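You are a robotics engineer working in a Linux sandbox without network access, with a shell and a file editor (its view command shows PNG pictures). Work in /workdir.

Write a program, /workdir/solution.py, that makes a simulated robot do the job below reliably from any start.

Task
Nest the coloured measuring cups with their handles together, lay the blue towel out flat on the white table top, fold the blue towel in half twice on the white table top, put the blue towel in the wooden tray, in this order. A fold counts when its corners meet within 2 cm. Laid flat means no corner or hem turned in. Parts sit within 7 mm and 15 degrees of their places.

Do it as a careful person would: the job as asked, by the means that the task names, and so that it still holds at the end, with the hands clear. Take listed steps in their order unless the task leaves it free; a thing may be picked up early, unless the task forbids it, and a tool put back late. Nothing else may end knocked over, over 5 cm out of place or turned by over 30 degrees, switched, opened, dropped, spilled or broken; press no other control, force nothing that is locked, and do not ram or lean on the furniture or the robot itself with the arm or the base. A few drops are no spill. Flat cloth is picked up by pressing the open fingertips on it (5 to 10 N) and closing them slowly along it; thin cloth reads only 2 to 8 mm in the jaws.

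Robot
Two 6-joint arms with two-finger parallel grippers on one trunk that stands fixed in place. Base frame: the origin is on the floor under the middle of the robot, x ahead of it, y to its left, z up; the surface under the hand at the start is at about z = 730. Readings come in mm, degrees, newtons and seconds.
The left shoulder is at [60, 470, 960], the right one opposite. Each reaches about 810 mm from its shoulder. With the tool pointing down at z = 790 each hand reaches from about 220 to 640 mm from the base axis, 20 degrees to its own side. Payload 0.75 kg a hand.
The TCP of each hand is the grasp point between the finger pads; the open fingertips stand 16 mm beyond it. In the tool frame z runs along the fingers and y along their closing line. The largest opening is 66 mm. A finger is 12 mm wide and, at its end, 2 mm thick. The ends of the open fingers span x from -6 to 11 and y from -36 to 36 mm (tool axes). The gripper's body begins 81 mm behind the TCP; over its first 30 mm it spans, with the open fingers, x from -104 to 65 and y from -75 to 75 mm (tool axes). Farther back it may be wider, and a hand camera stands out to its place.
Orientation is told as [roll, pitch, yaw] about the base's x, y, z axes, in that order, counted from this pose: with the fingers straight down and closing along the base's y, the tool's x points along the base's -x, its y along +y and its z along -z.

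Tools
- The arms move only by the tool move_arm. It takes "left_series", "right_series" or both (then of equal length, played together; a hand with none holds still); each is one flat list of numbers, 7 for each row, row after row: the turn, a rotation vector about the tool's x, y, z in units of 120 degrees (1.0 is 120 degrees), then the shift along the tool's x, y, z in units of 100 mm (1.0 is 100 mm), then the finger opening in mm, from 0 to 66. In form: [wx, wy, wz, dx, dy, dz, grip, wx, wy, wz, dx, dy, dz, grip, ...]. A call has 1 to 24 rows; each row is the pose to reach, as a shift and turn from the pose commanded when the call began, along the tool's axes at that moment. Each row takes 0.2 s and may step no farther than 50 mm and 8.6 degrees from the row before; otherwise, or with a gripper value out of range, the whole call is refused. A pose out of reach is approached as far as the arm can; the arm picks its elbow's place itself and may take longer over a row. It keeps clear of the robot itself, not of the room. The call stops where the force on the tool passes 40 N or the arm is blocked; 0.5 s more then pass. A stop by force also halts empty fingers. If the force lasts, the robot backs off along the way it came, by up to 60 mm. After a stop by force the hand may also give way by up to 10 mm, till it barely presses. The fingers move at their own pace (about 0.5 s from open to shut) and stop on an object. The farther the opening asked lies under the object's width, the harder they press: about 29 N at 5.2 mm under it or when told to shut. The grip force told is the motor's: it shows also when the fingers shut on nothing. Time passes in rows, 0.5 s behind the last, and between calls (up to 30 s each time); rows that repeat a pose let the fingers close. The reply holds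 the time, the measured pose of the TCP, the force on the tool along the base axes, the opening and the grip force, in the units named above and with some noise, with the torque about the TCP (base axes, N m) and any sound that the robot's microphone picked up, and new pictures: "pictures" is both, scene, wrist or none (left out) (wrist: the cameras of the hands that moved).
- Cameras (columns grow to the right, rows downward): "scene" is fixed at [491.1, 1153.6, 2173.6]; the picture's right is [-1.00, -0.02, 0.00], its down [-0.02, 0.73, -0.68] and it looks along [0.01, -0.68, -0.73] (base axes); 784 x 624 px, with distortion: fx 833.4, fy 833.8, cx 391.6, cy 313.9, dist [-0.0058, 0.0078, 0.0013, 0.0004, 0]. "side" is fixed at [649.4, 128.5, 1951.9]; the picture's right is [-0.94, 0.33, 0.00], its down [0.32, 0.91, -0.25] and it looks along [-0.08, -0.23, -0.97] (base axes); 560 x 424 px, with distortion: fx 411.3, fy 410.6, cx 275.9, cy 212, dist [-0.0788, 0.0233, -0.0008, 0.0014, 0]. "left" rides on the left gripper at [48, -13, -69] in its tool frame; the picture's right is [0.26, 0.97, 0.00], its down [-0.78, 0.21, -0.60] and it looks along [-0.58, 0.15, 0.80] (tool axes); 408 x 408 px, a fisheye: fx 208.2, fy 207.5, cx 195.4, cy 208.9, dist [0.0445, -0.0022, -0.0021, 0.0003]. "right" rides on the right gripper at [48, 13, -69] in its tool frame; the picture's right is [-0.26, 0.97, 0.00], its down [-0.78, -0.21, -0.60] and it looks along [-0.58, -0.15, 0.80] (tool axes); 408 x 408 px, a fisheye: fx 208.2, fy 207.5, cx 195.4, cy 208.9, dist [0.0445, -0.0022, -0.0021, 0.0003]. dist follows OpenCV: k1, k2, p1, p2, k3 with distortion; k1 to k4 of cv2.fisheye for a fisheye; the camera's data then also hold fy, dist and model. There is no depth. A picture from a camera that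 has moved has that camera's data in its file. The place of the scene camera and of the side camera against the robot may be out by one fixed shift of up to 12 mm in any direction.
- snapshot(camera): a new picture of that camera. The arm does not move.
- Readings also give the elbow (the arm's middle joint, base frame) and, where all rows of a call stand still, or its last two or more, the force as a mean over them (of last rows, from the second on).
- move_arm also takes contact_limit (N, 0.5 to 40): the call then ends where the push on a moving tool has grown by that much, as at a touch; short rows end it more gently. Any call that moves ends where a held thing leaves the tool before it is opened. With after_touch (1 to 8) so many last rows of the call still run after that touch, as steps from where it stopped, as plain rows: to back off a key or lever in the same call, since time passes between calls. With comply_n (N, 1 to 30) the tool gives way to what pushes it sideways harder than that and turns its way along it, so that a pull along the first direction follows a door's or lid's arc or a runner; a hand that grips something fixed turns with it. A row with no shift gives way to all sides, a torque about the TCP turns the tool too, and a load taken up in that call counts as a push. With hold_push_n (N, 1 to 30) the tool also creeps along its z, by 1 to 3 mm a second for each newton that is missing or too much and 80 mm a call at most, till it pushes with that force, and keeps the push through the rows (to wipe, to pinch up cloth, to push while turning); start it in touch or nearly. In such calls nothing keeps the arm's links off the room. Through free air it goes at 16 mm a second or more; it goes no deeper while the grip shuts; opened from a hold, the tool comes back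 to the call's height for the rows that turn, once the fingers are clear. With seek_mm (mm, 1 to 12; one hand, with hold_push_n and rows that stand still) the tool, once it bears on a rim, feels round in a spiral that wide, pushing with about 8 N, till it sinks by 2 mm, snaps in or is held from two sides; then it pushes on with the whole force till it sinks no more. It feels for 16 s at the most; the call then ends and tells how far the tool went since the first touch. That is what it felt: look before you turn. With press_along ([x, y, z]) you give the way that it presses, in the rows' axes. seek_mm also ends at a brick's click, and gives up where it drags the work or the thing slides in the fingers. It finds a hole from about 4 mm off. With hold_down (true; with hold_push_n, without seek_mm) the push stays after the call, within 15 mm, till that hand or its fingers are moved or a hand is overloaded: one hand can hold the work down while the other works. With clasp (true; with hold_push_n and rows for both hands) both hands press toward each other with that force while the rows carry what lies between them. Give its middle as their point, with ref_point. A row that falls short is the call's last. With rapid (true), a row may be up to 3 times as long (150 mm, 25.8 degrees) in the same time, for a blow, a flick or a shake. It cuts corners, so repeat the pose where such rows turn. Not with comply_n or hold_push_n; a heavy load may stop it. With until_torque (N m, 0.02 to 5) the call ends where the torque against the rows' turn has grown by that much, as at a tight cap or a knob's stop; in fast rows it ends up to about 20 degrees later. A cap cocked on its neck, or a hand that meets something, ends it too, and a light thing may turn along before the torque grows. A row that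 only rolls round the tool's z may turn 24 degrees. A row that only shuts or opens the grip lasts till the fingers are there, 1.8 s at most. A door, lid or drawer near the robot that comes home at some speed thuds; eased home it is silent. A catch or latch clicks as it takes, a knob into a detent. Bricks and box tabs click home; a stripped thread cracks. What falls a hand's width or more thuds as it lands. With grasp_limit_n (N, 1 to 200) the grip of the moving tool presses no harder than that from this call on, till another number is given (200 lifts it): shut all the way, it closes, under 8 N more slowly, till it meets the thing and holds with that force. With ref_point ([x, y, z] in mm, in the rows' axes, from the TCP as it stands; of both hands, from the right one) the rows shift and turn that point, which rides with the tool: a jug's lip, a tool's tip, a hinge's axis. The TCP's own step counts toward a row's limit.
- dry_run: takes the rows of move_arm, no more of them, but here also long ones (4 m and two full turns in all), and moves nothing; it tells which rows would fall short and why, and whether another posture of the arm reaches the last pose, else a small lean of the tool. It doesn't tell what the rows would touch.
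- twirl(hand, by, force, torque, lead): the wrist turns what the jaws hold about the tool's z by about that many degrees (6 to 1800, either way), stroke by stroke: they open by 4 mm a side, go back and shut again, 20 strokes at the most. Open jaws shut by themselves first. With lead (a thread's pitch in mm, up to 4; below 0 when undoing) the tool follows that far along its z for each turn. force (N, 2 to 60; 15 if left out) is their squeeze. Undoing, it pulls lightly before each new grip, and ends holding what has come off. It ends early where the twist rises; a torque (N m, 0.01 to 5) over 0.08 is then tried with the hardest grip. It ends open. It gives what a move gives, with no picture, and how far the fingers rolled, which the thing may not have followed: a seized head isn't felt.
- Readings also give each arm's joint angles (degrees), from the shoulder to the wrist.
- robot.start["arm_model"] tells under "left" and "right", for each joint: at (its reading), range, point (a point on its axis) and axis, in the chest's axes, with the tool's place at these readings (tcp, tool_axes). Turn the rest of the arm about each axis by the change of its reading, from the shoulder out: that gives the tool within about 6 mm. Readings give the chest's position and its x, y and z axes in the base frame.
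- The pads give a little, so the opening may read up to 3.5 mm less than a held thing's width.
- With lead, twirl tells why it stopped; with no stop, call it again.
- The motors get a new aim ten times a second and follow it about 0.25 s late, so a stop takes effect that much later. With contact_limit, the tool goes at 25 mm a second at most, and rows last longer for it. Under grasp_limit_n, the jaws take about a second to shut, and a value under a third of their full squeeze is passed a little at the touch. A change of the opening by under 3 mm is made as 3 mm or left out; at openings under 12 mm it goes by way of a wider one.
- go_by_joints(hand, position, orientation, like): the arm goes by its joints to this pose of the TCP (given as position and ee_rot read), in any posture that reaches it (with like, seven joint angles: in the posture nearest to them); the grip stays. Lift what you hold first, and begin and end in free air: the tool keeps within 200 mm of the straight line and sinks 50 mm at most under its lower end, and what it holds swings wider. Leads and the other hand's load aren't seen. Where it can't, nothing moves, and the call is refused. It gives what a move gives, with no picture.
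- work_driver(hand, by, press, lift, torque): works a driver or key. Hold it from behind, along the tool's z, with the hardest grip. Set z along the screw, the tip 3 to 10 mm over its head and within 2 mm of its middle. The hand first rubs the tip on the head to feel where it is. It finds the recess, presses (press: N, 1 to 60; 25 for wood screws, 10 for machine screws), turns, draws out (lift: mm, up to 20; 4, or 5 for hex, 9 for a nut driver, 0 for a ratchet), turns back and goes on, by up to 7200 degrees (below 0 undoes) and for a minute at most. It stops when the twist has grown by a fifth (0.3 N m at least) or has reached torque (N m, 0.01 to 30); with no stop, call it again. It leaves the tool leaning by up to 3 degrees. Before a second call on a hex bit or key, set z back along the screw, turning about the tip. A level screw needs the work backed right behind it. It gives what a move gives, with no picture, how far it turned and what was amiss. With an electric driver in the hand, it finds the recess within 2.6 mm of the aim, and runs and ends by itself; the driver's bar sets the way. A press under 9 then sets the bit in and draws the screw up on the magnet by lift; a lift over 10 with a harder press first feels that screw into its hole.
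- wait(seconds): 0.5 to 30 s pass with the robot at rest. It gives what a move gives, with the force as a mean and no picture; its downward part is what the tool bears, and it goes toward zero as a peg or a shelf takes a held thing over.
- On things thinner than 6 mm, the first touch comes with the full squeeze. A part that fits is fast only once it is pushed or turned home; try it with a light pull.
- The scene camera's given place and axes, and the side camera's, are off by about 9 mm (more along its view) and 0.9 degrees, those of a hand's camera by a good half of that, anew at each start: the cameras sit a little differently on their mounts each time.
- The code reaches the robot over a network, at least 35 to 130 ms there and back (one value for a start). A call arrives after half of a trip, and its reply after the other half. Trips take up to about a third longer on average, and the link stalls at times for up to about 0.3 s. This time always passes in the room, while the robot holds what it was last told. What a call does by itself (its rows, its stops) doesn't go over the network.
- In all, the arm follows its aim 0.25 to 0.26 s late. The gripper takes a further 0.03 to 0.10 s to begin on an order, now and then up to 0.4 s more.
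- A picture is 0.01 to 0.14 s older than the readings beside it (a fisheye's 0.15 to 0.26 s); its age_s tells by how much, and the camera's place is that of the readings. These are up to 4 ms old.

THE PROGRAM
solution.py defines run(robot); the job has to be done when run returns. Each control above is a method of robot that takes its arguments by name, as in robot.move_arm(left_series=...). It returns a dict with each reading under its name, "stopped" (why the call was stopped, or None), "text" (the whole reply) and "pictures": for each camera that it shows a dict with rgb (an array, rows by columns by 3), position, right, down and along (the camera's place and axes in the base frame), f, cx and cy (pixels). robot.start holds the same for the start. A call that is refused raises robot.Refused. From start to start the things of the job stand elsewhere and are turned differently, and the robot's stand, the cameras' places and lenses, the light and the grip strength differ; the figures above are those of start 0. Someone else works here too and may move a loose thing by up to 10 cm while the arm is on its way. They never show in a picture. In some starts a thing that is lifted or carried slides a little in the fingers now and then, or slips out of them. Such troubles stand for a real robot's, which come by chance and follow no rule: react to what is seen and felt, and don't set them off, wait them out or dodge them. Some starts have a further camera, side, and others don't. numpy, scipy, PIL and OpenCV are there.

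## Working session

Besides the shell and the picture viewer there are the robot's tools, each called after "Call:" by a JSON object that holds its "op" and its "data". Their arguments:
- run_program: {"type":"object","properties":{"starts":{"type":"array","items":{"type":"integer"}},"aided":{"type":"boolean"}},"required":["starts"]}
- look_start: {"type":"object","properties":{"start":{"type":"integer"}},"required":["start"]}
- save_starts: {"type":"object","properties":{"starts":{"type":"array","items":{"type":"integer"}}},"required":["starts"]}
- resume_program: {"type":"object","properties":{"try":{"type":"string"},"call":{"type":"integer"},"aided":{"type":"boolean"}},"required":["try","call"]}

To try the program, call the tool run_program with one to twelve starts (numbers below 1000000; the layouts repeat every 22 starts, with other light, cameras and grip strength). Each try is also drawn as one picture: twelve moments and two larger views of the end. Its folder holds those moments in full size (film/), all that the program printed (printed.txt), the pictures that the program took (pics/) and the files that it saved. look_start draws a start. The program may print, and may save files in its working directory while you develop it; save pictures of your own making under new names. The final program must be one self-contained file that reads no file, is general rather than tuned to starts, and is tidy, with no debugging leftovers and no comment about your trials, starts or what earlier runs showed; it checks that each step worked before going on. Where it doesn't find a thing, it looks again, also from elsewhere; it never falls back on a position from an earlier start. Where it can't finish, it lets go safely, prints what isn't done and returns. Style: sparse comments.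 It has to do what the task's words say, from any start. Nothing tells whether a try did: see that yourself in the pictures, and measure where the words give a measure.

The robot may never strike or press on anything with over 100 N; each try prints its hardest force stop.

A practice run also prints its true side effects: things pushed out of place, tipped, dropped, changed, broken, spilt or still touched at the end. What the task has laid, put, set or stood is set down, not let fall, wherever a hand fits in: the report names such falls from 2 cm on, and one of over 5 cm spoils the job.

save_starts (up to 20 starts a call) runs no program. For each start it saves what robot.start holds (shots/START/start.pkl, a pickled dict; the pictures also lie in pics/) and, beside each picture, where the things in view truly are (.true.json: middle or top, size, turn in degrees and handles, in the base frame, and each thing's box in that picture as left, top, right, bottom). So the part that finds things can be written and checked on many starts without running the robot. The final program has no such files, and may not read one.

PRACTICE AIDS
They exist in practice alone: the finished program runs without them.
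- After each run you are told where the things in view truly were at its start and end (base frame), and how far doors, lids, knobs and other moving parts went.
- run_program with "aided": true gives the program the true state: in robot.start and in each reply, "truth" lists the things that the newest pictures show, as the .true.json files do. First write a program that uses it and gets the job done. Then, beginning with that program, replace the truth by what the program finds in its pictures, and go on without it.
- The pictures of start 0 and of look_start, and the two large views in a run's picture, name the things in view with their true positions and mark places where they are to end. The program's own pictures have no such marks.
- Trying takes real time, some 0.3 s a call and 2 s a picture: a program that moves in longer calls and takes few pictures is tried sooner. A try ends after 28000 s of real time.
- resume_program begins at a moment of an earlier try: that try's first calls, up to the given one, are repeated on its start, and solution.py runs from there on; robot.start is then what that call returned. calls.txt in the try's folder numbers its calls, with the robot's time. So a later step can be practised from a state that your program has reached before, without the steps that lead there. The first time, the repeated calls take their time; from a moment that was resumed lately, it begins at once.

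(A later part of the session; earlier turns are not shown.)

```bash
cd /workdir; mkdir -p tmp; cat > tmp/overview.py <<'E'
import pickle, json, numpy as np, cv2
ims=[]
for s in range(26):
    d=pickle.load(open(f'shots/{s}/start.pkl','rb'))
    t=json.load(open(f'shots/{s}/pics/000_scene.true.json'))['things']
    print('==',s,list(d['pictures']), d['left_position'], d['right_position'], d['chest position'], d['pictures']['scene']['position'], d['pictures']['scene']['rgb'].shape)
    for o in t:
        if 'measure' in o['name']: print('   ',o['centre'],o['size'],o['yaw'],o['foot_top_z'])
        else: print('   ',{k:v for k,v in o.items() if k not in('box','corners')})
    ims.append(d['pictures']['scene']['rgb'])
for k in range(0,24,6):
    rows=[np.hstack([cv2.resize(i,(653,520)) for i in ims[k+j*3:k+j*3+3]]) for j in range(2)]
    cv2.imwrite(f'tmp/ov{k//6}.png',np.vstack(rows)[...,::-1])
E
python3 tmp/overview.py
```

```text
== 0 ['scene', 'right', 'left', 'side'] [341.9, 93.5, 997.6] [341.1, -241.2, 1095.7] [0.1, 0.0, 959.9] [ 491.1 1153.6 2173.6] (624, 784, 3)
    [636.0, 111.0, 753.0] [170.0, 120.0, 47.0] 6.0 [730.0, 777.0]
    [681.0, -105.0, 753.0] [140.0, 90.0, 46.0] 37.0 [730.0, 776.0]
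    [308.0, 231.0, 753.0] [132.0, 82.0, 45.0] -155.0 [730.0, 775.0]
    [350.0, 98.0, 752.0] [120.0, 70.0, 45.0] 174.0 [730.0, 775.0]
    [545.0, 270.0, 752.0] [111.0, 61.0, 44.0] 146.0 [730.0, 774.0]
    [519.0, -9.0, 752.0] [102.0, 52.0, 43.0] -3.0 [730.0, 773.0]
    [337.0, -41.0, 751.0] [89.0, 39.0, 42.0] 172.0 [730.0, 772.0]
    {'name': 'blue towel', 'centre': [505.0, -223.0, 758.0], 'top_z': 810.0, 'own_corners': [[544.0, -225.0, 731.0], [477.0, -349.0, 731.0], [553.0, -265.0, 731.0], [487.0, -93.0, 731.0]], 'lies_open': 0.18}
    {'name': 'white table top', 'top': [595.0, -190.0, 730.0], 'size': [980.0, 680.0], 'yaw': 90.0}
    {'name': 'wooden tray', 'top': [555.0, -499.0, 736.0], 'size': [213.0, 273.0], 'yaw': -93.0}
== 1 ['scene', 'right', 'left', 'side'] [326.4, 137.2, 1024.8] [318.6, -155.3, 1043.3] [0.1, 0.1, 960.0] [ 655.1  559.  1707.2] (624, 784, 3)
    [562.0, 172.0, 753.0] [170.0, 120.0, 47.0] 1.0 [730.0, 777.0]
    [588.0, -56.0, 753.0] [140.0, 90.0, 46.0] -36.0 [730.0, 776.0]
    [315.0, 281.0, 753.0] [132.0, 82.0, 45.0] -166.0 [730.0, 775.0]
    [297.0, 159.0, 752.0] [120.0, 70.0, 45.0] -167.0 [730.0, 775.0]
    [556.0, 286.0, 752.0] [111.0, 61.0, 44.0] 0.0 [730.0, 774.0]
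    [425.0, 26.0, 752.0] [102.0, 52.0, 43.0] -162.0 [730.0, 773.0]
    [309.0, -50.0, 751.0] [89.0, 39.0, 42.0] -97.0 [730.0, 773.0]
    {'name': 'blue towel', 'centre': [446.0, -221.0, 761.0], 'top_z': 809.0, 'own_corners': [[499.0, -212.0, 731.0], [408.0, -329.0, 731.0], [486.0, -277.0, 738.0], [429.0, -83.0, 731.0]], 'lies_open': 0.19}
    {'name': 'white table top', 'top': [545.0, -140.0, 730.0], 'size': [980.0, 680.0], 'yaw': 90.0}
    {'name': 'wooden tray', 'top': [493.0, -441.0, 736.0], 'size': [213.0, 273.0], 'yaw': -82.0}
== 2 ['scene', 'right', 'left', 'side'] [337.8, 107.4, 1039.2] [310.7, -170.6, 1054.0] [0.0, -0.1, 959.9] [ 671.3  739.3 1575.5] (624, 784, 3)
    [507.0, 167.0, 753.0] [170.0, 120.0, 47.0] -7.0 [730.0, 777.0]
    [549.0, -22.0, 753.0] [140.0, 90.0, 46.0] 13.0 [730.0, 776.0]
    [387.0, 332.0, 753.0] [132.0, 82.0, 45.0] 59.0 [730.0, 775.0]
    [316.0, 174.0, 752.0] [120.0, 70.0, 45.0] 150.0 [730.0, 775.0]
    [666.0, 244.0, 752.0] [111.0, 61.0, 44.0] 97.0 [730.0, 774.0]
    [394.0, 38.0, 752.0] [102.0, 52.0, 43.0] -157.0 [730.0, 773.0]
    [284.0, 15.0, 751.0] [89.0, 39.0, 42.0] -67.0 [730.0, 772.0]
    {'name': 'blue towel', 'centre': [430.0, -224.0, 759.0], 'top_z': 821.0, 'own_corners': [[491.0, -216.0, 733.0], [394.0, -338.0, 731.0], [469.0, -304.0, 767.0], [406.0, -92.0, 731.0]], 'lies_open': 0.19}
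    {'name': 'white table top', 'top': [545.0, -140.0, 730.0], 'size': [980.0, 680.0], 'yaw': 90.0}
    {'name': 'wooden tray', 'top': [526.0, -454.0, 736.0], 'size': [213.0, 273.0], 'yaw': -91.0}
== 3 ['scene', 'right', 'left', 'side'] [368.2, 665.0, 1071.3] [440.4, -295.2, 1020.5] [0.1, 0.1, 960.2] [ 379.9  814.3 1803.6] (624, 784, 3)
    [592.0, 128.0, 753.0] [170.0, 120.0, 47.0] 1.0 [730.0, 777.0]
    [626.0, -2.0, 753.0] [140.0, 90.0, 46.0] 3.0 [730.0, 776.0]
    [421.0, 209.0, 753.0] [132.0, 82.0, 45.0] -175.0 [730.0, 775.0]
    [406.0, 92.0, 752.0] [120.0, 70.0, 45.0] -167.0 [730.0, 775.0]
    [699.0, 264.0, 752.0] [111.0, 61.0, 44.0] 150.0 [730.0, 774.0]
    [444.0, -9.0, 752.0] [102.0, 52.0, 43.0] 8.0 [730.0, 773.0]
    [330.0, -128.0, 751.0] [89.0, 39.0, 42.0] -80.0 [730.0, 772.0]
    {'name': 'blue towel', 'centre': [453.0, -268.0, 761.0], 'top_z': 814.0, 'own_corners': [[500.0, -259.0, 731.0], [437.0, -385.0, 731.0], [483.0, -346.0, 794.0], [438.0, -138.0, 731.0]], 'lies_open': 0.18}
    {'name': 'white table top', 'top': [595.0, -190.0, 730.0], 'size': [980.0, 680.0], 'yaw': 90.0}
    {'name': 'wooden tray', 'top': [548.0, -504.0, 736.0], 'size': [213.0, 273.0], 'yaw': -93.0}
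    {'name': 'wooden tray', 'centre': [548.0, -504.0, 745.0], 'size': [225.0, 285.0, 30.0], 'yaw': -93.0, 'tilt': 0, 'foot_top_z': [730.0, 760.0]}
== 4 ['scene', 'right', 'left', 'side'] [346.7, 690.4, 980.3] [445.6, -298.4, 997.7] [-0.0, 0.1, 960.0] [ 457.6  784.8 1857.9] (624, 784, 3)
    [598.0, 161.0, 753.0] [170.0, 120.0, 47.0] -5.0 [730.0, 777.0]
    [572.0, 6.0, 753.0] [140.0, 90.0, 46.0] -18.0 [730.0, 776.0]
    [305.0, 289.0, 753.0] [132.0, 82.0, 45.0] 177.0 [730.0, 775.0]
    [362.0, 178.0, 752.0] [120.0, 70.0, 45.0] -13.0 [730.0, 775.0]
    [495.0, 359.0, 752.0] [111.0, 61.0, 44.0] 95.0 [730.0, 774.0]
    [406.0, 36.0, 752.0] [102.0, 52.0, 43.0] -167.0 [730.0, 773.0]
    [260.0, -41.0, 751.0] [89.0, 39.0, 42.0] -55.0 [730.0, 773.0]
    {'name': 'blue towel', 'centre': [419.0, -230.0, 761.0], 'top_z': 815.0, 'own_corners': [[473.0, -227.0, 731.0], [380.0, -337.0, 731.0], [473.0, -279.0, 796.0], [415.0, -78.0, 731.0]], 'lies_open': 0.19}
    {'name': 'white table top', 'top': [545.0, -140.0, 730.0], 'size': [980.0, 680.0], 'yaw': 90.0}
    {'name': 'wooden tray', 'top': [455.0, -455.0, 736.0], 'size': [213.0, 273.0], 'yaw': -79.0}
    {'name': 'wooden tray', 'centre': [455.0, -455.0, 745.0], 'size': [225.0, 285.0, 30.0], 'yaw': -79.0, 'tilt': 0, 'foot_top_z': [730.0, 760.0]}
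== 5 ['scene', 'right', 'left', 'side'] [279.7, 77.6, 1065.3] [369.0, -196.4, 995.1] [0.0, -0.2, 959.9] [ 932.7  604.  1575.3] (624, 784, 3)
    [610.0, 126.0, 753.0] [170.0, 120.0, 47.0] 4.0 [730.0, 777.0]
    [652.0, -69.0, 753.0] [140.0, 90.0, 46.0] -3.0 [730.0, 776.0]
    [338.0, 254.0, 753.0] [132.0, 82.0, 45.0] 88.0 [730.0, 775.0]
    [422.0, 116.0, 752.0] [120.0, 70.0, 45.0] -165.0 [730.0, 775.0]
    [633.0, 275.0, 752.0] [111.0, 61.0, 44.0] 94.0 [730.0, 774.0]
    [442.0, -35.0, 752.0] [102.0, 52.0, 43.0] -165.0 [730.0, 773.0]
    [338.0, -59.0, 751.0] [89.0, 39.0, 42.0] -91.0 [730.0, 772.0]
    {'name': 'blue towel', 'centre': [496.0, -261.0, 759.0], 'top_z': 810.0, 'own_corners': [[540.0, -259.0, 731.0], [469.0, -384.0, 731.0], [550.0, -328.0, 741.0], [471.0, -129.0, 731.0]], 'lies_open': 0.18}
    {'name': 'white table top', 'top': [595.0, -190.0, 730.0], 'size': [980.0, 680.0], 'yaw': 90.0}
    {'name': 'wooden tray', 'top': [451.0, -533.0, 736.0], 'size': [213.0, 273.0], 'yaw': -91.0}
    {'name': 'wooden tray', 'centre': [451.0, -533.0, 745.0], 'size': [225.0, 285.0, 30.0], 'yaw': -91.0, 'tilt': 0, 'foot_top_z': [730.0, 760.0]}
== 6 ['scene', 'right', 'left', 'side'] [340.4, 98.2, 1022.9] [304.3, -181.1, 1088.6] [-0.1, 0.1, 960.0] [ 536.   706.  1590.3] (624, 784, 3)
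    [520.0, 187.0, 753.0] [170.0, 120.0, 47.0] 2.0 [730.0, 777.0]
    [644.0, -54.0, 753.0] [140.0, 90.0, 46.0] -12.0 [730.0, 776.0]
    [290.0, 296.0, 753.0] [132.0, 82.0, 45.0] 106.0 [730.0, 775.0]
    [330.0, 135.0, 752.0] [120.0, 70.0, 45.0] -177.0 [730.0, 775.0]
    [539.0, 321.0, 752.0] [111.0, 61.0, 44.0] -12.0 [730.0, 774.0]
    [375.0, 22.0, 752.0] [102.0, 52.0, 43.0] -179.0 [730.0, 773.0]
    [256.0, -59.0, 751.0] [89.0, 39.0, 42.0] -8.0 [730.0, 772.0]
    {'name': 'blue towel', 'centre': [467.0, -225.0, 763.0], 'top_z': 813.0, 'own_corners': [[522.0, -235.0, 731.0], [405.0, -333.0, 731.0], [485.0, -299.0, 757.0], [450.0, -86.0, 731.0]], 'lies_open': 0.19}
    {'name': 'white table top', 'top': [545.0, -140.0, 730.0], 'size': [980.0, 680.0], 'yaw': 90.0}
    {'name': 'wooden tray', 'top': [414.0, -475.0, 736.0], 'size': [213.0, 273.0], 'yaw': -94.0}
== 7 ['scene', 'right', 'left', 'side'] [335.2, 113.0, 1030.2] [364.6, -204.8, 1004.4] [0.1, -0.2, 959.9] [ 707.9  674.1 1584.7] (624, 784, 3)
    [573.0, 156.0, 753.0] [170.0, 120.0, 47.0] 4.0 [730.0, 777.0]
    [605.0, -103.0, 753.0] [140.0, 90.0, 46.0] 71.0 [730.0, 776.0]
    [325.0, 277.0, 753.0] [132.0, 82.0, 45.0] -171.0 [730.0, 775.0]
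    [347.0, 168.0, 752.0] [120.0, 70.0, 45.0] -177.0 [730.0, 775.0]
    [720.0, 292.0, 752.0] [111.0, 61.0, 44.0] -2.0 [730.0, 774.0]
    [364.0, -17.0, 752.0] [102.0, 52.0, 43.0] -92.0 [730.0, 773.0]
    [276.0, 47.0, 751.0] [89.0, 39.0, 42.0] -48.0 [730.0, 773.0]
    {'name': 'blue towel', 'centre': [396.0, -190.0, 765.0], 'top_z': 831.0, 'own_corners': [[444.0, -178.0, 731.0], [382.0, -300.0, 731.0], [457.0, -229.0, 794.0], [344.0, -58.0, 741.0]], 'lies_open': 0.19}
    {'name': 'white table top', 'top': [545.0, -140.0, 730.0], 'size': [980.0, 680.0], 'yaw': 90.0}
    {'name': 'wooden tray', 'top': [398.0, -456.0, 736.0], 'size': [213.0, 273.0], 'yaw': -89.0}
    {'name': 'wooden tray', 'centre': [398.0, -456.0, 745.0], 'size': [225.0, 285.0, 30.0], 'yaw': -89.0, 'tilt': 0, 'foot_top_z': [730.0, 760.0]}
== 8 ['scene', 'right', 'left', 'side'] [279.7, 77.8, 1058.1] [367.3, -200.4, 1023.3] [-0.1, 0.2, 960.0] [ 413.2  807.6 1998.3] (624, 784, 3)
    [525.0, 133.0, 753.0] [170.0, 120.0, 47.0] -11.0 [730.0, 777.0]
    [614.0, -82.0, 753.0] [140.0, 90.0, 46.0] 7.0 [730.0, 776.0]
    [321.0, 305.0, 753.0] [132.0, 82.0, 45.0] 76.0 [730.0, 775.0]
    [305.0, 159.0, 752.0] [120.0, 70.0, 45.0] 2.0 [730.0, 775.0]
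    [494.0, 283.0, 752.0] [111.0, 61.0, 44.0] -23.0 [730.0, 774.0]
    [341.0, -51.0, 752.0] [102.0, 52.0, 43.0] -90.0 [730.0, 773.0]
    [248.0, 18.0, 751.0] [89.0, 39.0, 42.0] -79.0 [730.0, 773.0]
    {'name': 'blue towel', 'centre': [455.0, -173.0, 758.0], 'top_z': 810.0, 'own_corners': [[494.0, -175.0, 731.0], [427.0, -299.0, 731.0], [503.0, -215.0, 731.0], [437.0, -43.0, 731.0]], 'lies_open': 0.18}
    {'name': 'white table top', 'top': [545.0, -140.0, 730.0], 'size': [980.0, 680.0], 'yaw': 90.0}
    {'name': 'wooden tray', 'top': [395.0, -451.0, 736.0], 'size': [213.0, 273.0], 'yaw': -78.0}
    {'name': 'wooden tray', 'centre': [395.0, -451.0, 745.0], 'size': [225.0, 285.0, 30.0], 'yaw': -78.0, 'tilt': 0, 'foot_top_z': [730.0, 760.0]}
== 9 ['scene', 'right', 'left', 'side'] [281.3, 68.9, 1066.9] [324.3, -141.4, 1007.0] [0.0, -0.1, 960.0] [ 442.   671.3 1655.1] (624, 784, 3)
    [522.0, 187.0, 753.0] [170.0, 120.0, 47.0] 88.0 [730.0, 777.0]
    [574.0, 14.0, 753.0] [140.0, 90.0, 46.0] -18.0 [730.0, 776.0]
    [301.0, 265.0, 753.0] [132.0, 82.0, 45.0] -4.0 [730.0, 775.0]
    [364.0, 151.0, 752.0] [120.0, 70.0, 45.0] -178.0 [730.0, 775.0]
    [545.0, 336.0, 752.0] [111.0, 61.0, 44.0] 12.0 [730.0, 774.0]
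    [415.0, 36.0, 752.0] [102.0, 52.0, 43.0] -151.0 [730.0, 773.0]
    [245.0, 1.0, 751.0] [89.0, 39.0, 42.0] -93.0 [730.0, 773.0]
    {'name': 'blue towel', 'centre': [494.0, -216.0, 764.0], 'top_z': 827.0, 'own_corners': [[537.0, -209.0, 731.0], [470.0, -337.0, 731.0], [537.0, -307.0, 781.0], [473.0, -82.0, 731.0]], 'lies_open': 0.18}
    {'name': 'white table top', 'top': [545.0, -140.0, 730.0], 'size': [980.0, 680.0], 'yaw': 90.0}
    {'name': 'wooden tray', 'top': [371.0, -488.0, 736.0], 'size': [213.0, 273.0], 'yaw': -98.0}
    {'name': 'wooden tray', 'centre': [371.0, -488.0, 745.0], 'size': [225.0, 285.0, 30.0], 'yaw': -98.0, 'tilt': 0, 'foot_top_z': [730.0, 760.0]}
== 10 ['scene', 'right', 'left', 'side'] [345.2, 76.4, 965.3] [367.2, -303.9, 1043.9] [-0.1, -0.0, 959.8] [ 793.1  382.9 1802.8] (624, 784, 3)
    [520.0, 108.0, 753.0] [170.0, 120.0, 47.0] -5.0 [730.0, 777.0]
    [600.0, -63.0, 753.0] [140.0, 90.0, 46.0] -29.0 [730.0, 776.0]
    [303.0, 257.0, 753.0] [132.0, 82.0, 45.0] 147.0 [730.0, 775.0]
    [307.0, 101.0, 752.0] [120.0, 70.0, 45.0] -156.0 [730.0, 775.0]
    [599.0, 237.0, 752.0] [111.0, 61.0, 44.0] 14.0 [730.0, 774.0]
    [367.0, -31.0, 752.0] [102.0, 52.0, 43.0] 150.0 [730.0, 773.0]
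    [246.0, 1.0, 751.0] [89.0, 39.0, 42.0] 13.0 [730.0, 772.0]
    {'name': 'blue towel', 'centre': [433.0, -270.0, 759.0], 'top_z': 813.0, 'own_corners': [[482.0, -263.0, 731.0], [426.0, -396.0, 731.0], [498.0, -327.0, 743.0], [401.0, -126.0, 731.0]], 'lies_open': 0.19}
    {'name': 'white table top', 'top': [545.0, -190.0, 730.0], 'size': [980.0, 680.0], 'yaw': 90.0}
    {'name': 'wooden tray', 'top': [468.0, -540.0, 736.0], 'size': [213.0, 273.0], 'yaw': -96.0}
    {'name': 'wooden tray', 'centre': [468.0, -540.0, 745.0], 'size': [225.0, 285.0, 30.0], 'yaw': -96.0, 'tilt': 0, 'foot_top_z': [730.0, 760.0]}
== 11 ['scene', 'right', 'left', 'side'] [428.1, 755.1, 945.3] [304.5, -181.1, 1081.6] [-0.3, -0.1, 960.1] [  87.   888.3 2184.9] (624, 784, 3)
    [604.0, 163.0, 753.0] [170.0, 120.0, 47.0] 0.0 [730.0, 777.0]
    [630.0, -53.0, 753.0] [140.0, 90.0, 46.0] -78.0 [730.0, 776.0]
    [416.0, 268.0, 753.0] [132.0, 82.0, 45.0] -164.0 [730.0, 775.0]
    [358.0, 118.0, 752.0] [120.0, 70.0, 45.0] 159.0 [730.0, 775.0]
    [722.0, 301.0, 752.0] [111.0, 61.0, 44.0] -76.0 [730.0, 774.0]
    [280.0, 284.0, 752.0] [102.0, 52.0, 43.0] 97.0 [730.0, 773.0]
    [315.0, -25.0, 751.0] [89.0, 39.0, 42.0] -42.0 [730.0, 772.0]
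    {'name': 'blue towel', 'centre': [455.0, -173.0, 758.0], 'top_z': 810.0, 'own_corners': [[494.0, -175.0, 731.0], [427.0, -299.0, 731.0], [503.0, -215.0, 731.0], [437.0, -43.0, 731.0]], 'lies_open': 0.18}
    {'name': 'white table top', 'top': [545.0, -140.0, 730.0], 'size': [980.0, 680.0], 'yaw': 90.0}
    {'name': 'wooden tray', 'top': [431.0, -449.0, 736.0], 'size': [213.0, 273.0], 'yaw': -79.0}
== 12 ['scene', 'right', 'left', 'side'] [282.0, 68.3, 1071.6] [397.2, -253.1, 1039.7] [-0.1, -0.2, 960.1] [ 416.   814.2 1454.5] (624, 784, 3)
    [595.0, 148.0, 753.0] [170.0, 120.0, 47.0] -8.0 [730.0, 777.0]
    [603.0, -143.0, 753.0] [140.0, 90.0, 46.0] -50.0 [730.0, 776.0]
    [294.0, 304.0, 753.0] [132.0, 82.0, 45.0] -131.0 [730.0, 775.0]
    [416.0, 136.0, 752.0] [120.0, 70.0, 45.0] -146.0 [730.0, 775.0]
    [642.0, 278.0, 752.0] [111.0, 61.0, 44.0] -169.0 [730.0, 774.0]
    [348.0, -21.0, 752.0] [102.0, 52.0, 43.0] 82.0 [730.0, 773.0]
    [260.0, 117.0, 751.0] [89.0, 39.0, 42.0] -102.0 [730.0, 773.0]
    {'name': 'blue towel', 'centre': [455.0, -173.0, 758.0], 'top_z': 810.0, 'own_corners': [[494.0, -175.0, 731.0], [427.0, -299.0, 731.0], [503.0, -215.0, 731.0], [437.0, -43.0, 731.0]], 'lies_open': 0.18}
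    {'name': 'white table top', 'top': [545.0, -140.0, 730.0], 'size': [980.0, 680.0], 'yaw': 90.0}
    {'name': 'wooden tray', 'top': [384.0, -441.0, 736.0], 'size': [213.0, 273.0], 'yaw': -86.0}
    {'name': 'wooden tray', 'centre': [384.0, -441.0, 745.0], 'size': [225.0, 285.0, 30.0], 'yaw': -86.0, 'tilt': 0, 'foot_top_z': [730.0, 760.0]}
== 13 ['scene', 'right', 'left', 'side'] [353.1, 20.4, 963.3] [367.2, -340.4, 1012.4] [-0.0, -0.0, 960.3] [ 816.   953.2 1692.1] (624, 784, 3)
    [592.0, 70.0, 753.0] [170.0, 120.0, 47.0] -2.0 [730.0, 777.0]
    [699.0, -116.0, 753.0] [140.0, 90.0, 46.0] 9.0 [730.0, 776.0]
    [354.0, 179.0, 753.0] [132.0, 82.0, 45.0] 149.0 [730.0, 775.0]
    [392.0, -23.0, 752.0] [120.0, 70.0, 45.0] 179.0 [730.0, 775.0]
    [676.0, 208.0, 752.0] [111.0, 61.0, 44.0] -34.0 [730.0, 774.0]
    [356.0, -131.0, 752.0] [102.0, 52.0, 43.0] -90.0 [730.0, 773.0]
    [278.0, 30.0, 751.0] [89.0, 39.0, 42.0] -97.0 [730.0, 772.0]
    {'name': 'blue towel', 'centre': [505.0, -273.0, 758.0], 'top_z': 810.0, 'own_corners': [[544.0, -275.0, 731.0], [477.0, -399.0, 731.0], [553.0, -315.0, 731.0], [487.0, -143.0, 731.0]], 'lies_open': 0.18}
    {'name': 'white table top', 'top': [595.0, -240.0, 730.0], 'size': [980.0, 680.0], 'yaw': 90.0}
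    {'name': 'wooden tray', 'top': [458.0, -545.0, 736.0], 'size': [213.0, 273.0], 'yaw': -89.0}
    {'name': 'wooden tray', 'centre': [458.0, -545.0, 745.0], 'size': [225.0, 285.0, 30.0], 'yaw': -89.0, 'tilt': 0, 'foot_top_z': [730.0, 760.0]}
== 14 ['scene', 'right', 'left', 'side'] [330.9, 127.2, 1030.3] [325.7, -139.2, 1039.5] [0.0, 0.1, 960.1] [ 655.7  467.8 1802.4] (624, 784, 3)
    [643.0, 163.0, 753.0] [170.0, 120.0, 47.0] -4.0 [730.0, 777.0]
    [633.0, -65.0, 753.0] [140.0, 90.0, 46.0] -12.0 [730.0, 776.0]
    [360.0, 277.0, 753.0] [132.0, 82.0, 45.0] -27.0 [730.0, 775.0]
    [371.0, 144.0, 752.0] [120.0, 70.0, 45.0] -174.0 [730.0, 775.0]
    [549.0, 309.0, 752.0] [111.0, 61.0, 44.0] 25.0 [730.0, 774.0]
    [479.0, 5.0, 752.0] [102.0, 52.0, 43.0] 174.0 [730.0, 773.0]
    [308.0, 10.0, 751.0] [89.0, 39.0, 42.0] -63.0 [730.0, 772.0]
    {'name': 'blue towel', 'centre': [453.0, -209.0, 760.0], 'top_z': 812.0, 'own_corners': [[497.0, -202.0, 731.0], [424.0, -332.0, 731.0], [505.0, -274.0, 748.0], [443.0, -80.0, 731.0]], 'lies_open': 0.18}
    {'name': 'white table top', 'top': [545.0, -140.0, 730.0], 'size': [980.0, 680.0], 'yaw': 90.0}
    {'name': 'wooden tray', 'top': [370.0, -454.0, 736.0], 'size': [213.0, 273.0], 'yaw': -85.0}
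    {'name': 'wooden tray', 'centre': [370.0, -454.0, 745.0], 'size': [225.0, 285.0, 30.0], 'yaw': -85.0, 'tilt': 0, 'foot_top_z': [730.0, 760.0]}
== 15 ['scene', 'right', 'left', 'side'] [275.5, 92.5, 1078.4] [352.4, -225.6, 1049.1] [-0.2, -0.0, 959.9] [ 475.4  564.3 1711.3] (624, 784, 3)
    [634.0, 154.0, 753.0] [170.0, 120.0, 47.0] 1.0 [730.0, 777.0]
    [560.0, 1.0, 753.0] [140.0, 90.0, 46.0] 5.0 [730.0, 776.0]
    [376.0, 265.0, 753.0] [132.0, 82.0, 45.0] -172.0 [730.0, 775.0]
    [291.0, 157.0, 752.0] [120.0, 70.0, 45.0] 179.0 [730.0, 775.0]
    [543.0, 302.0, 752.0] [111.0, 61.0, 44.0] -156.0 [730.0, 774.0]
    [380.0, 44.0, 752.0] [102.0, 52.0, 43.0] -1.0 [730.0, 773.0]
    [327.0, -51.0, 751.0] [89.0, 39.0, 42.0] -158.0 [730.0, 772.0]
    {'name': 'blue towel', 'centre': [455.0, -173.0, 758.0], 'top_z': 810.0, 'own_corners': [[494.0, -175.0, 731.0], [427.0, -299.0, 731.0], [503.0, -215.0, 731.0], [437.0, -43.0, 731.0]], 'lies_open': 0.18}
    {'name': 'white table top', 'top': [545.0, -140.0, 730.0], 'size': [980.0, 680.0], 'yaw': 90.0}
    {'name': 'wooden tray', 'top': [492.0, -443.0, 736.0], 'size': [213.0, 273.0], 'yaw': -87.0}
    {'name': 'wooden tray', 'centre': [492.0, -443.0, 745.0], 'size': [225.0, 285.0, 30.0], 'yaw': -87.0, 'tilt': 0, 'foot_top_z': [730.0, 760.0]}
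== 16 ['scene', 'right', 'left', 'side'] [352.4, 33.0, 964.4] [372.2, -303.3, 991.4] [0.0, -0.0, 960.1] [ 782.3  698.7 1437.4] (624, 784, 3)
    [583.0, 112.0, 753.0] [170.0, 120.0, 47.0] -5.0 [730.0, 777.0]
    [570.0, -115.0, 753.0] [140.0, 90.0, 46.0] 58.0 [730.0, 776.0]
    [265.0, 231.0, 753.0] [132.0, 82.0, 45.0] -104.0 [730.0, 775.0]
    [323.0, 103.0, 752.0] [120.0, 70.0, 45.0] 180.0 [730.0, 775.0]
    [520.0, 238.0, 752.0] [111.0, 61.0, 44.0] 6.0 [730.0, 774.0]
    [353.0, -6.0, 752.0] [102.0, 52.0, 43.0] -165.0 [730.0, 773.0]
    [242.0, -96.0, 751.0] [89.0, 39.0, 42.0] -77.0 [730.0, 773.0]
    {'name': 'blue towel', 'centre': [329.0, -224.0, 759.0], 'top_z': 814.0, 'own_corners': [[377.0, -214.0, 731.0], [331.0, -363.0, 731.0], [378.0, -280.0, 788.0], [294.0, -97.0, 731.0]], 'lies_open': 0.19}
    {'name': 'white table top', 'top': [495.0, -190.0, 730.0], 'size': [980.0, 680.0], 'yaw': 90.0}
    {'name': 'wooden tray', 'top': [471.0, -551.0, 736.0], 'size': [213.0, 273.0], 'yaw': -87.0}
    {'name': 'wooden tray', 'centre': [471.0, -551.0, 745.0], 'size': [225.0, 285.0, 30.0], 'yaw': -87.0, 'tilt': 0, 'foot_top_z': [730.0, 760.0]}
== 17 ['scene', 'right', 'left', 'side'] [337.0, 109.5, 1016.2] [365.8, -202.7, 1033.5] [-0.1, 0.0, 960.1] [ 501.4  569.  1673.2] (624, 784, 3)
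    [583.0, 107.0, 753.0] [170.0, 120.0, 47.0] -2.0 [730.0, 777.0]
    [690.0, -137.0, 753.0] [140.0, 90.0, 46.0] -18.0 [730.0, 776.0]
    [354.0, 208.0, 753.0] [132.0, 82.0, 45.0] 179.0 [730.0, 775.0]
    [371.0, 93.0, 752.0] [120.0, 70.0, 45.0] 178.0 [730.0, 775.0]
    [542.0, 261.0, 752.0] [111.0, 61.0, 44.0] -179.0 [730.0, 774.0]
    [512.0, -21.0, 752.0] [102.0, 52.0, 43.0] -168.0 [730.0, 773.0]
    [366.0, -39.0, 751.0] [89.0, 39.0, 42.0] -40.0 [730.0, 772.0]
    {'name': 'blue towel', 'centre': [495.0, -257.0, 759.0], 'top_z': 810.0, 'own_corners': [[543.0, -251.0, 731.0], [477.0, -381.0, 731.0], [542.0, -306.0, 731.0], [471.0, -110.0, 731.0]], 'lies_open': 0.19}
    {'name': 'white table top', 'top': [595.0, -190.0, 730.0], 'size': [980.0, 680.0], 'yaw': 90.0}
    {'name': 'wooden tray', 'top': [541.0, -501.0, 736.0], 'size': [213.0, 273.0], 'yaw': -80.0}
== 18 ['scene', 'right', 'left', 'side'] [399.6, 122.9, 965.4] [373.9, -254.5, 1044.5] [0.1, 0.0, 960.0] [ 804.4  702.  1560.2] (624, 784, 3)
    [614.0, 146.0, 753.0] [170.0, 120.0, 47.0] 11.0 [730.0, 777.0]
    [686.0, -119.0, 753.0] [140.0, 90.0, 46.0] 7.0 [730.0, 776.0]
    [438.0, 230.0, 753.0] [132.0, 82.0, 45.0] 178.0 [730.0, 775.0]
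    [348.0, 55.0, 752.0] [120.0, 70.0, 45.0] 165.0 [730.0, 775.0]
    [575.0, 307.0, 752.0] [111.0, 61.0, 44.0] 74.0 [730.0, 774.0]
    [462.0, -21.0, 752.0] [102.0, 52.0, 43.0] -84.0 [730.0, 773.0]
    [307.0, -97.0, 751.0] [89.0, 39.0, 42.0] -125.0 [730.0, 772.0]
    {'name': 'blue towel', 'centre': [505.0, -223.0, 758.0], 'top_z': 810.0, 'own_corners': [[544.0, -225.0, 731.0], [477.0, -349.0, 731.0], [553.0, -265.0, 731.0], [487.0, -93.0, 731.0]], 'lies_open': 0.18}
    {'name': 'white table top', 'top': [595.0, -190.0, 730.0], 'size': [980.0, 680.0], 'yaw': 90.0}
    {'name': 'wooden tray', 'top': [447.0, -543.0, 736.0], 'size': [213.0, 273.0], 'yaw': -96.0}
    {'name': 'wooden tray', 'centre': [447.0, -543.0, 745.0], 'size': [225.0, 285.0, 30.0], 'yaw': -96.0, 'tilt': 0, 'foot_top_z': [730.0, 760.0]}
== 19 ['scene', 'right', 'left', 'side'] [348.5, 62.0, 1004.6] [500.1, -470.0, 998.9] [-0.1, 0.1, 959.9] [ 673.8  513.9 1718.7] (624, 784, 3)
    [520.0, 108.0, 753.0] [170.0, 120.0, 47.0] -5.0 [730.0, 777.0]
    [646.0, -122.0, 753.0] [140.0, 90.0, 46.0] -1.0 [730.0, 776.0]
    [370.0, 259.0, 753.0] [132.0, 82.0, 45.0] 3.0 [730.0, 775.0]
    [346.0, 128.0, 752.0] [120.0, 70.0, 45.0] 169.0 [730.0, 775.0]
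    [631.0, 250.0, 752.0] [111.0, 61.0, 44.0] -172.0 [730.0, 774.0]
    [329.0, -86.0, 752.0] [102.0, 52.0, 43.0] -159.0 [730.0, 773.0]
    [202.0, 19.0, 751.0] [89.0, 39.0, 42.0] 109.0 [730.0, 772.0]
    {'name': 'blue towel', 'centre': [463.0, -263.0, 755.0], 'top_z': 801.0, 'own_corners': [[504.0, -241.0, 731.0], [481.0, -386.0, 731.0], [515.0, -313.0, 756.0], [384.0, -137.0, 731.0]], 'lies_open': 0.21}
    {'name': 'white table top', 'top': [545.0, -190.0, 730.0], 'size': [980.0, 680.0], 'yaw': 90.0}
    {'name': 'wooden tray', 'top': [369.0, -524.0, 736.0], 'size': [213.0, 273.0], 'yaw': -96.0}
    {'name': 'wooden tray', 'centre': [369.0, -524.0, 745.0], 'size': [225.0, 285.0, 30.0], 'yaw': -96.0, 'tilt': 0, 'foot_top_z': [730.0, 760.0]}
== 20 ['scene', 'right', 'left', 'side'] [361.9, 672.0, 1017.0] [384.1, -266.1, 1035.9] [-0.1, -0.1, 959.9] [ 133.4  852.1 1673.5] (624, 784, 3)
    [656.0, 117.0, 753.0] [170.0, 120.0, 47.0] 2.0 [730.0, 777.0]
    [594.0, -75.0, 753.0] [140.0, 90.0, 46.0] 11.0 [730.0, 776.0]
    [352.0, 221.0, 753.0] [132.0, 82.0, 45.0] 177.0 [730.0, 775.0]
    [380.0, 108.0, 752.0] [120.0, 70.0, 45.0] 1.0 [730.0, 775.0]
    [669.0, 286.0, 752.0] [111.0, 61.0, 44.0] 70.0 [730.0, 774.0]
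    [333.0, -98.0, 752.0] [102.0, 52.0, 43.0] 25.0 [730.0, 773.0]
    [276.0, 99.0, 751.0] [89.0, 39.0, 42.0] 101.0 [730.0, 772.0]
    {'name': 'blue towel', 'centre': [484.0, -268.0, 760.0], 'top_z': 823.0, 'own_corners': [[525.0, -264.0, 731.0], [454.0, -384.0, 731.0], [524.0, -341.0, 783.0], [468.0, -135.0, 731.0]], 'lies_open': 0.18}
    {'name': 'white table top', 'top': [595.0, -190.0, 730.0], 'size': [980.0, 680.0], 'yaw': 90.0}
    {'name': 'wooden tray', 'top': [490.0, -520.0, 736.0], 'size': [213.0, 273.0], 'yaw': -85.0}
    {'name': 'wooden tray', 'centre': [490.0, -520.0, 745.0], 'size': [225.0, 285.0, 30.0], 'yaw': -85.0, 'tilt': 0, 'foot_top_z': [730.0, 760.0]}
== 21 ['scene', 'right', 'left', 'side'] [276.6, 86.4, 1054.6] [353.1, -224.8, 1076.7] [0.1, -0.0, 960.0] [ 704.9  565.6 1700.4] (624, 784, 3)
    [520.0, 158.0, 753.0] [170.0, 120.0, 47.0] -5.0 [730.0, 777.0]
    [602.0, -37.0, 753.0] [140.0, 90.0, 46.0] -1.0 [730.0, 776.0]
    [337.0, 286.0, 753.0] [132.0, 82.0, 45.0] -163.0 [730.0, 775.0]
    [350.0, 167.0, 752.0] [120.0, 70.0, 45.0] 7.0 [730.0, 775.0]
    [702.0, 221.0, 752.0] [111.0, 61.0, 44.0] 47.0 [730.0, 774.0]
    [351.0, -21.0, 752.0] [102.0, 52.0, 43.0] -104.0 [730.0, 773.0]
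    [275.0, 44.0, 751.0] [89.0, 39.0, 42.0] -87.0 [730.0, 772.0]
    {'name': 'blue towel', 'centre': [492.0, -213.0, 761.0], 'top_z': 813.0, 'own_corners': [[531.0, -204.0, 731.0], [460.0, -328.0, 731.0], [534.0, -292.0, 746.0], [492.0, -49.0, 738.0]], 'lies_open': 0.18}
    {'name': 'white table top', 'top': [545.0, -140.0, 730.0], 'size': [980.0, 680.0], 'yaw': 90.0}
    {'name': 'wooden tray', 'top': [395.0, -474.0, 736.0], 'size': [213.0, 273.0], 'yaw': -75.0}
    {'name': 'wooden tray', 'centre': [395.0, -474.0, 745.0], 'size': [225.0, 285.0, 30.0], 'yaw': -75.0, 'tilt': 0, 'foot_top_z': [730.0, 760.0]}
== 22 ['scene', 'right', 'left', 'side'] [346.4, 72.5, 965.2] [358.6, -214.4, 1066.0] [0.0, 0.2, 959.9] [ 565.5 1017.5 1705.2] (624, 784, 3)
    [636.0, 111.0, 753.0] [170.0, 120.0, 47.0] 6.0 [730.0, 777.0]
    [681.0, -105.0, 753.0] [140.0, 90.0, 46.0] 37.0 [730.0, 776.0]
    [308.0, 231.0, 753.0] [132.0, 82.0, 45.0] -155.0 [730.0, 775.0]
    [350.0, 98.0, 752.0] [120.0, 70.0, 45.0] 174.0 [730.0, 775.0]
    [545.0, 270.0, 752.0] [111.0, 61.0, 44.0] 146.0 [730.0, 774.0]
    [519.0, -9.0, 752.0] [102.0, 52.0, 43.0] -3.0 [730.0, 773.0]
    [337.0, -41.0, 751.0] [89.0, 39.0, 42.0] 172.0 [730.0, 772.0]
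    {'name': 'blue towel', 'centre': [505.0, -223.0, 758.0], 'top_z': 810.0, 'own_corners': [[544.0, -225.0, 731.0], [477.0, -349.0, 731.0], [553.0, -265.0, 731.0], [487.0, -93.0, 731.0]], 'lies_open': 0.18}
    {'name': 'white table top', 'top': [595.0, -190.0, 730.0], 'size': [980.0, 680.0], 'yaw': 90.0}
    {'name': 'wooden tray', 'top': [555.0, -499.0, 736.0], 'size': [213.0, 273.0], 'yaw': -93.0}
== 23 ['scene', 'right', 'left', 'side'] [328.3, 132.6, 996.2] [389.6, -242.2, 1032.9] [0.1, 0.1, 960.1] [ 802.9  442.3 1763.1] (624, 784, 3)
    [562.0, 172.0, 753.0] [170.0, 120.0, 47.0] 1.0 [730.0, 777.0]
    [588.0, -56.0, 753.0] [140.0, 90.0, 46.0] -36.0 [730.0, 776.0]
    [315.0, 281.0, 753.0] [132.0, 82.0, 45.0] -166.0 [730.0, 775.0]
    [297.0, 159.0, 752.0] [120.0, 70.0, 45.0] -167.0 [730.0, 775.0]
    [556.0, 286.0, 752.0] [111.0, 61.0, 44.0] 0.0 [730.0, 774.0]
    [425.0, 26.0, 752.0] [102.0, 52.0, 43.0] -162.0 [730.0, 773.0]
    [309.0, -50.0, 751.0] [89.0, 39.0, 42.0] -97.0 [730.0, 773.0]
    {'name': 'blue towel', 'centre': [446.0, -221.0, 761.0], 'top_z': 809.0, 'own_corners': [[499.0, -212.0, 731.0], [408.0, -329.0, 731.0], [486.0, -277.0, 738.0], [429.0, -83.0, 731.0]], 'lies_open': 0.19}
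    {'name': 'white table top', 'top': [545.0, -140.0, 730.0], 'size': [980.0, 680.0], 'yaw': 90.0}
    {'name': 'wooden tray', 'top': [493.0, -441.0, 736.0], 'size': [213.0, 273.0], 'yaw': -82.0}
    {'name': 'wooden tray', 'centre': [493.0, -441.0, 745.0], 'size': [225.0, 285.0, 30.0], 'yaw': -82.0, 'tilt': 0, 'foot_top_z': [730.0, 760.0]}
== 24 ['scene', 'right', 'left', 'side'] [326.4, 138.6, 1055.5] [353.7, -223.4, 1005.8] [0.0, -0.1, 960.0] [ 541.4  755.2 1569.3] (624, 784, 3)
    [507.0, 167.0, 753.0] [170.0, 120.0, 47.0] -7.0 [730.0, 777.0]
    [549.0, -22.0, 753.0] [140.0, 90.0, 46.0] 13.0 [730.0, 776.0]
    [387.0, 332.0, 753.0] [132.0, 82.0, 45.0] 59.0 [730.0, 775.0]
    [316.0, 174.0, 752.0] [120.0, 70.0, 45.0] 150.0 [730.0, 775.0]
    [666.0, 244.0, 752.0] [111.0, 61.0, 44.0] 97.0 [730.0, 774.0]
    [394.0, 38.0, 752.0] [102.0, 52.0, 43.0] -157.0 [730.0, 773.0]
    [284.0, 15.0, 751.0] [89.0, 39.0, 42.0] -67.0 [730.0, 772.0]
    {'name': 'blue towel', 'centre': [430.0, -224.0, 759.0], 'top_z': 821.0, 'own_corners': [[491.0, -216.0, 733.0], [394.0, -338.0, 731.0], [469.0, -304.0, 767.0], [406.0, -92.0, 731.0]], 'lies_open': 0.19}
    {'name': 'white table top', 'top': [545.0, -140.0, 730.0], 'size': [980.0, 680.0], 'yaw': 90.0}
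    {'name': 'wooden tray', 'top': [526.0, -454.0, 736.0], 'size': [213.0, 273.0], 'yaw': -91.0}
    {'name': 'wooden tray', 'centre': [526.0, -454.0, 745.0], 'size': [225.0, 285.0, 30.0], 'yaw': -91.0, 'tilt': 0, 'foot_top_z': [730.0, 760.0]}
== 25 ['scene', 'right', 'left', 'side'] [365.1, 662.8, 955.9] [481.0, -348.8, 991.8] [-0.1, 0.1, 959.7] [ 250.9  819.2 1760. ] (624, 784, 3)
    [592.0, 128.0, 753.0] [170.0, 120.0, 47.0] 1.0 [730.0, 777.0]
    [626.0, -2.0, 753.0] [140.0, 90.0, 46.0] 3.0 [730.0, 776.0]
    [421.0, 209.0, 753.0] [132.0, 82.0, 45.0] -175.0 [730.0, 775.0]
    [406.0, 92.0, 752.0] [120.0, 70.0, 45.0] -167.0 [730.0, 775.0]
    [699.0, 264.0, 752.0] [111.0, 61.0, 44.0] 150.0 [730.0, 774.0]
    [444.0, -9.0, 752.0] [102.0, 52.0, 43.0] 8.0 [730.0, 773.0]
    [330.0, -128.0, 751.0] [89.0, 39.0, 42.0] -80.0 [730.0, 772.0]
    {'name': 'blue towel', 'centre': [453.0, -268.0, 761.0], 'top_z': 814.0, 'own_corners': [[500.0, -259.0, 731.0], [437.0, -385.0, 731.0], [483.0, -346.0, 794.0], [438.0, -138.0, 731.0]], 'lies_open': 0.18}
    {'name': 'white table top', 'top': [595.0, -190.0, 730.0], 'size': [980.0, 680.0], 'yaw': 90.0}
    {'name': 'wooden tray', 'top': [548.0, -504.0, 736.0], 'size': [213.0, 273.0], 'yaw': -93.0}
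    {'name': 'wooden tray', 'centre': [548.0, -504.0, 745.0], 'size': [225.0, 285.0, 30.0], 'yaw': -93.0, 'tilt': 0, 'foot_top_z': [730.0, 760.0]}
```

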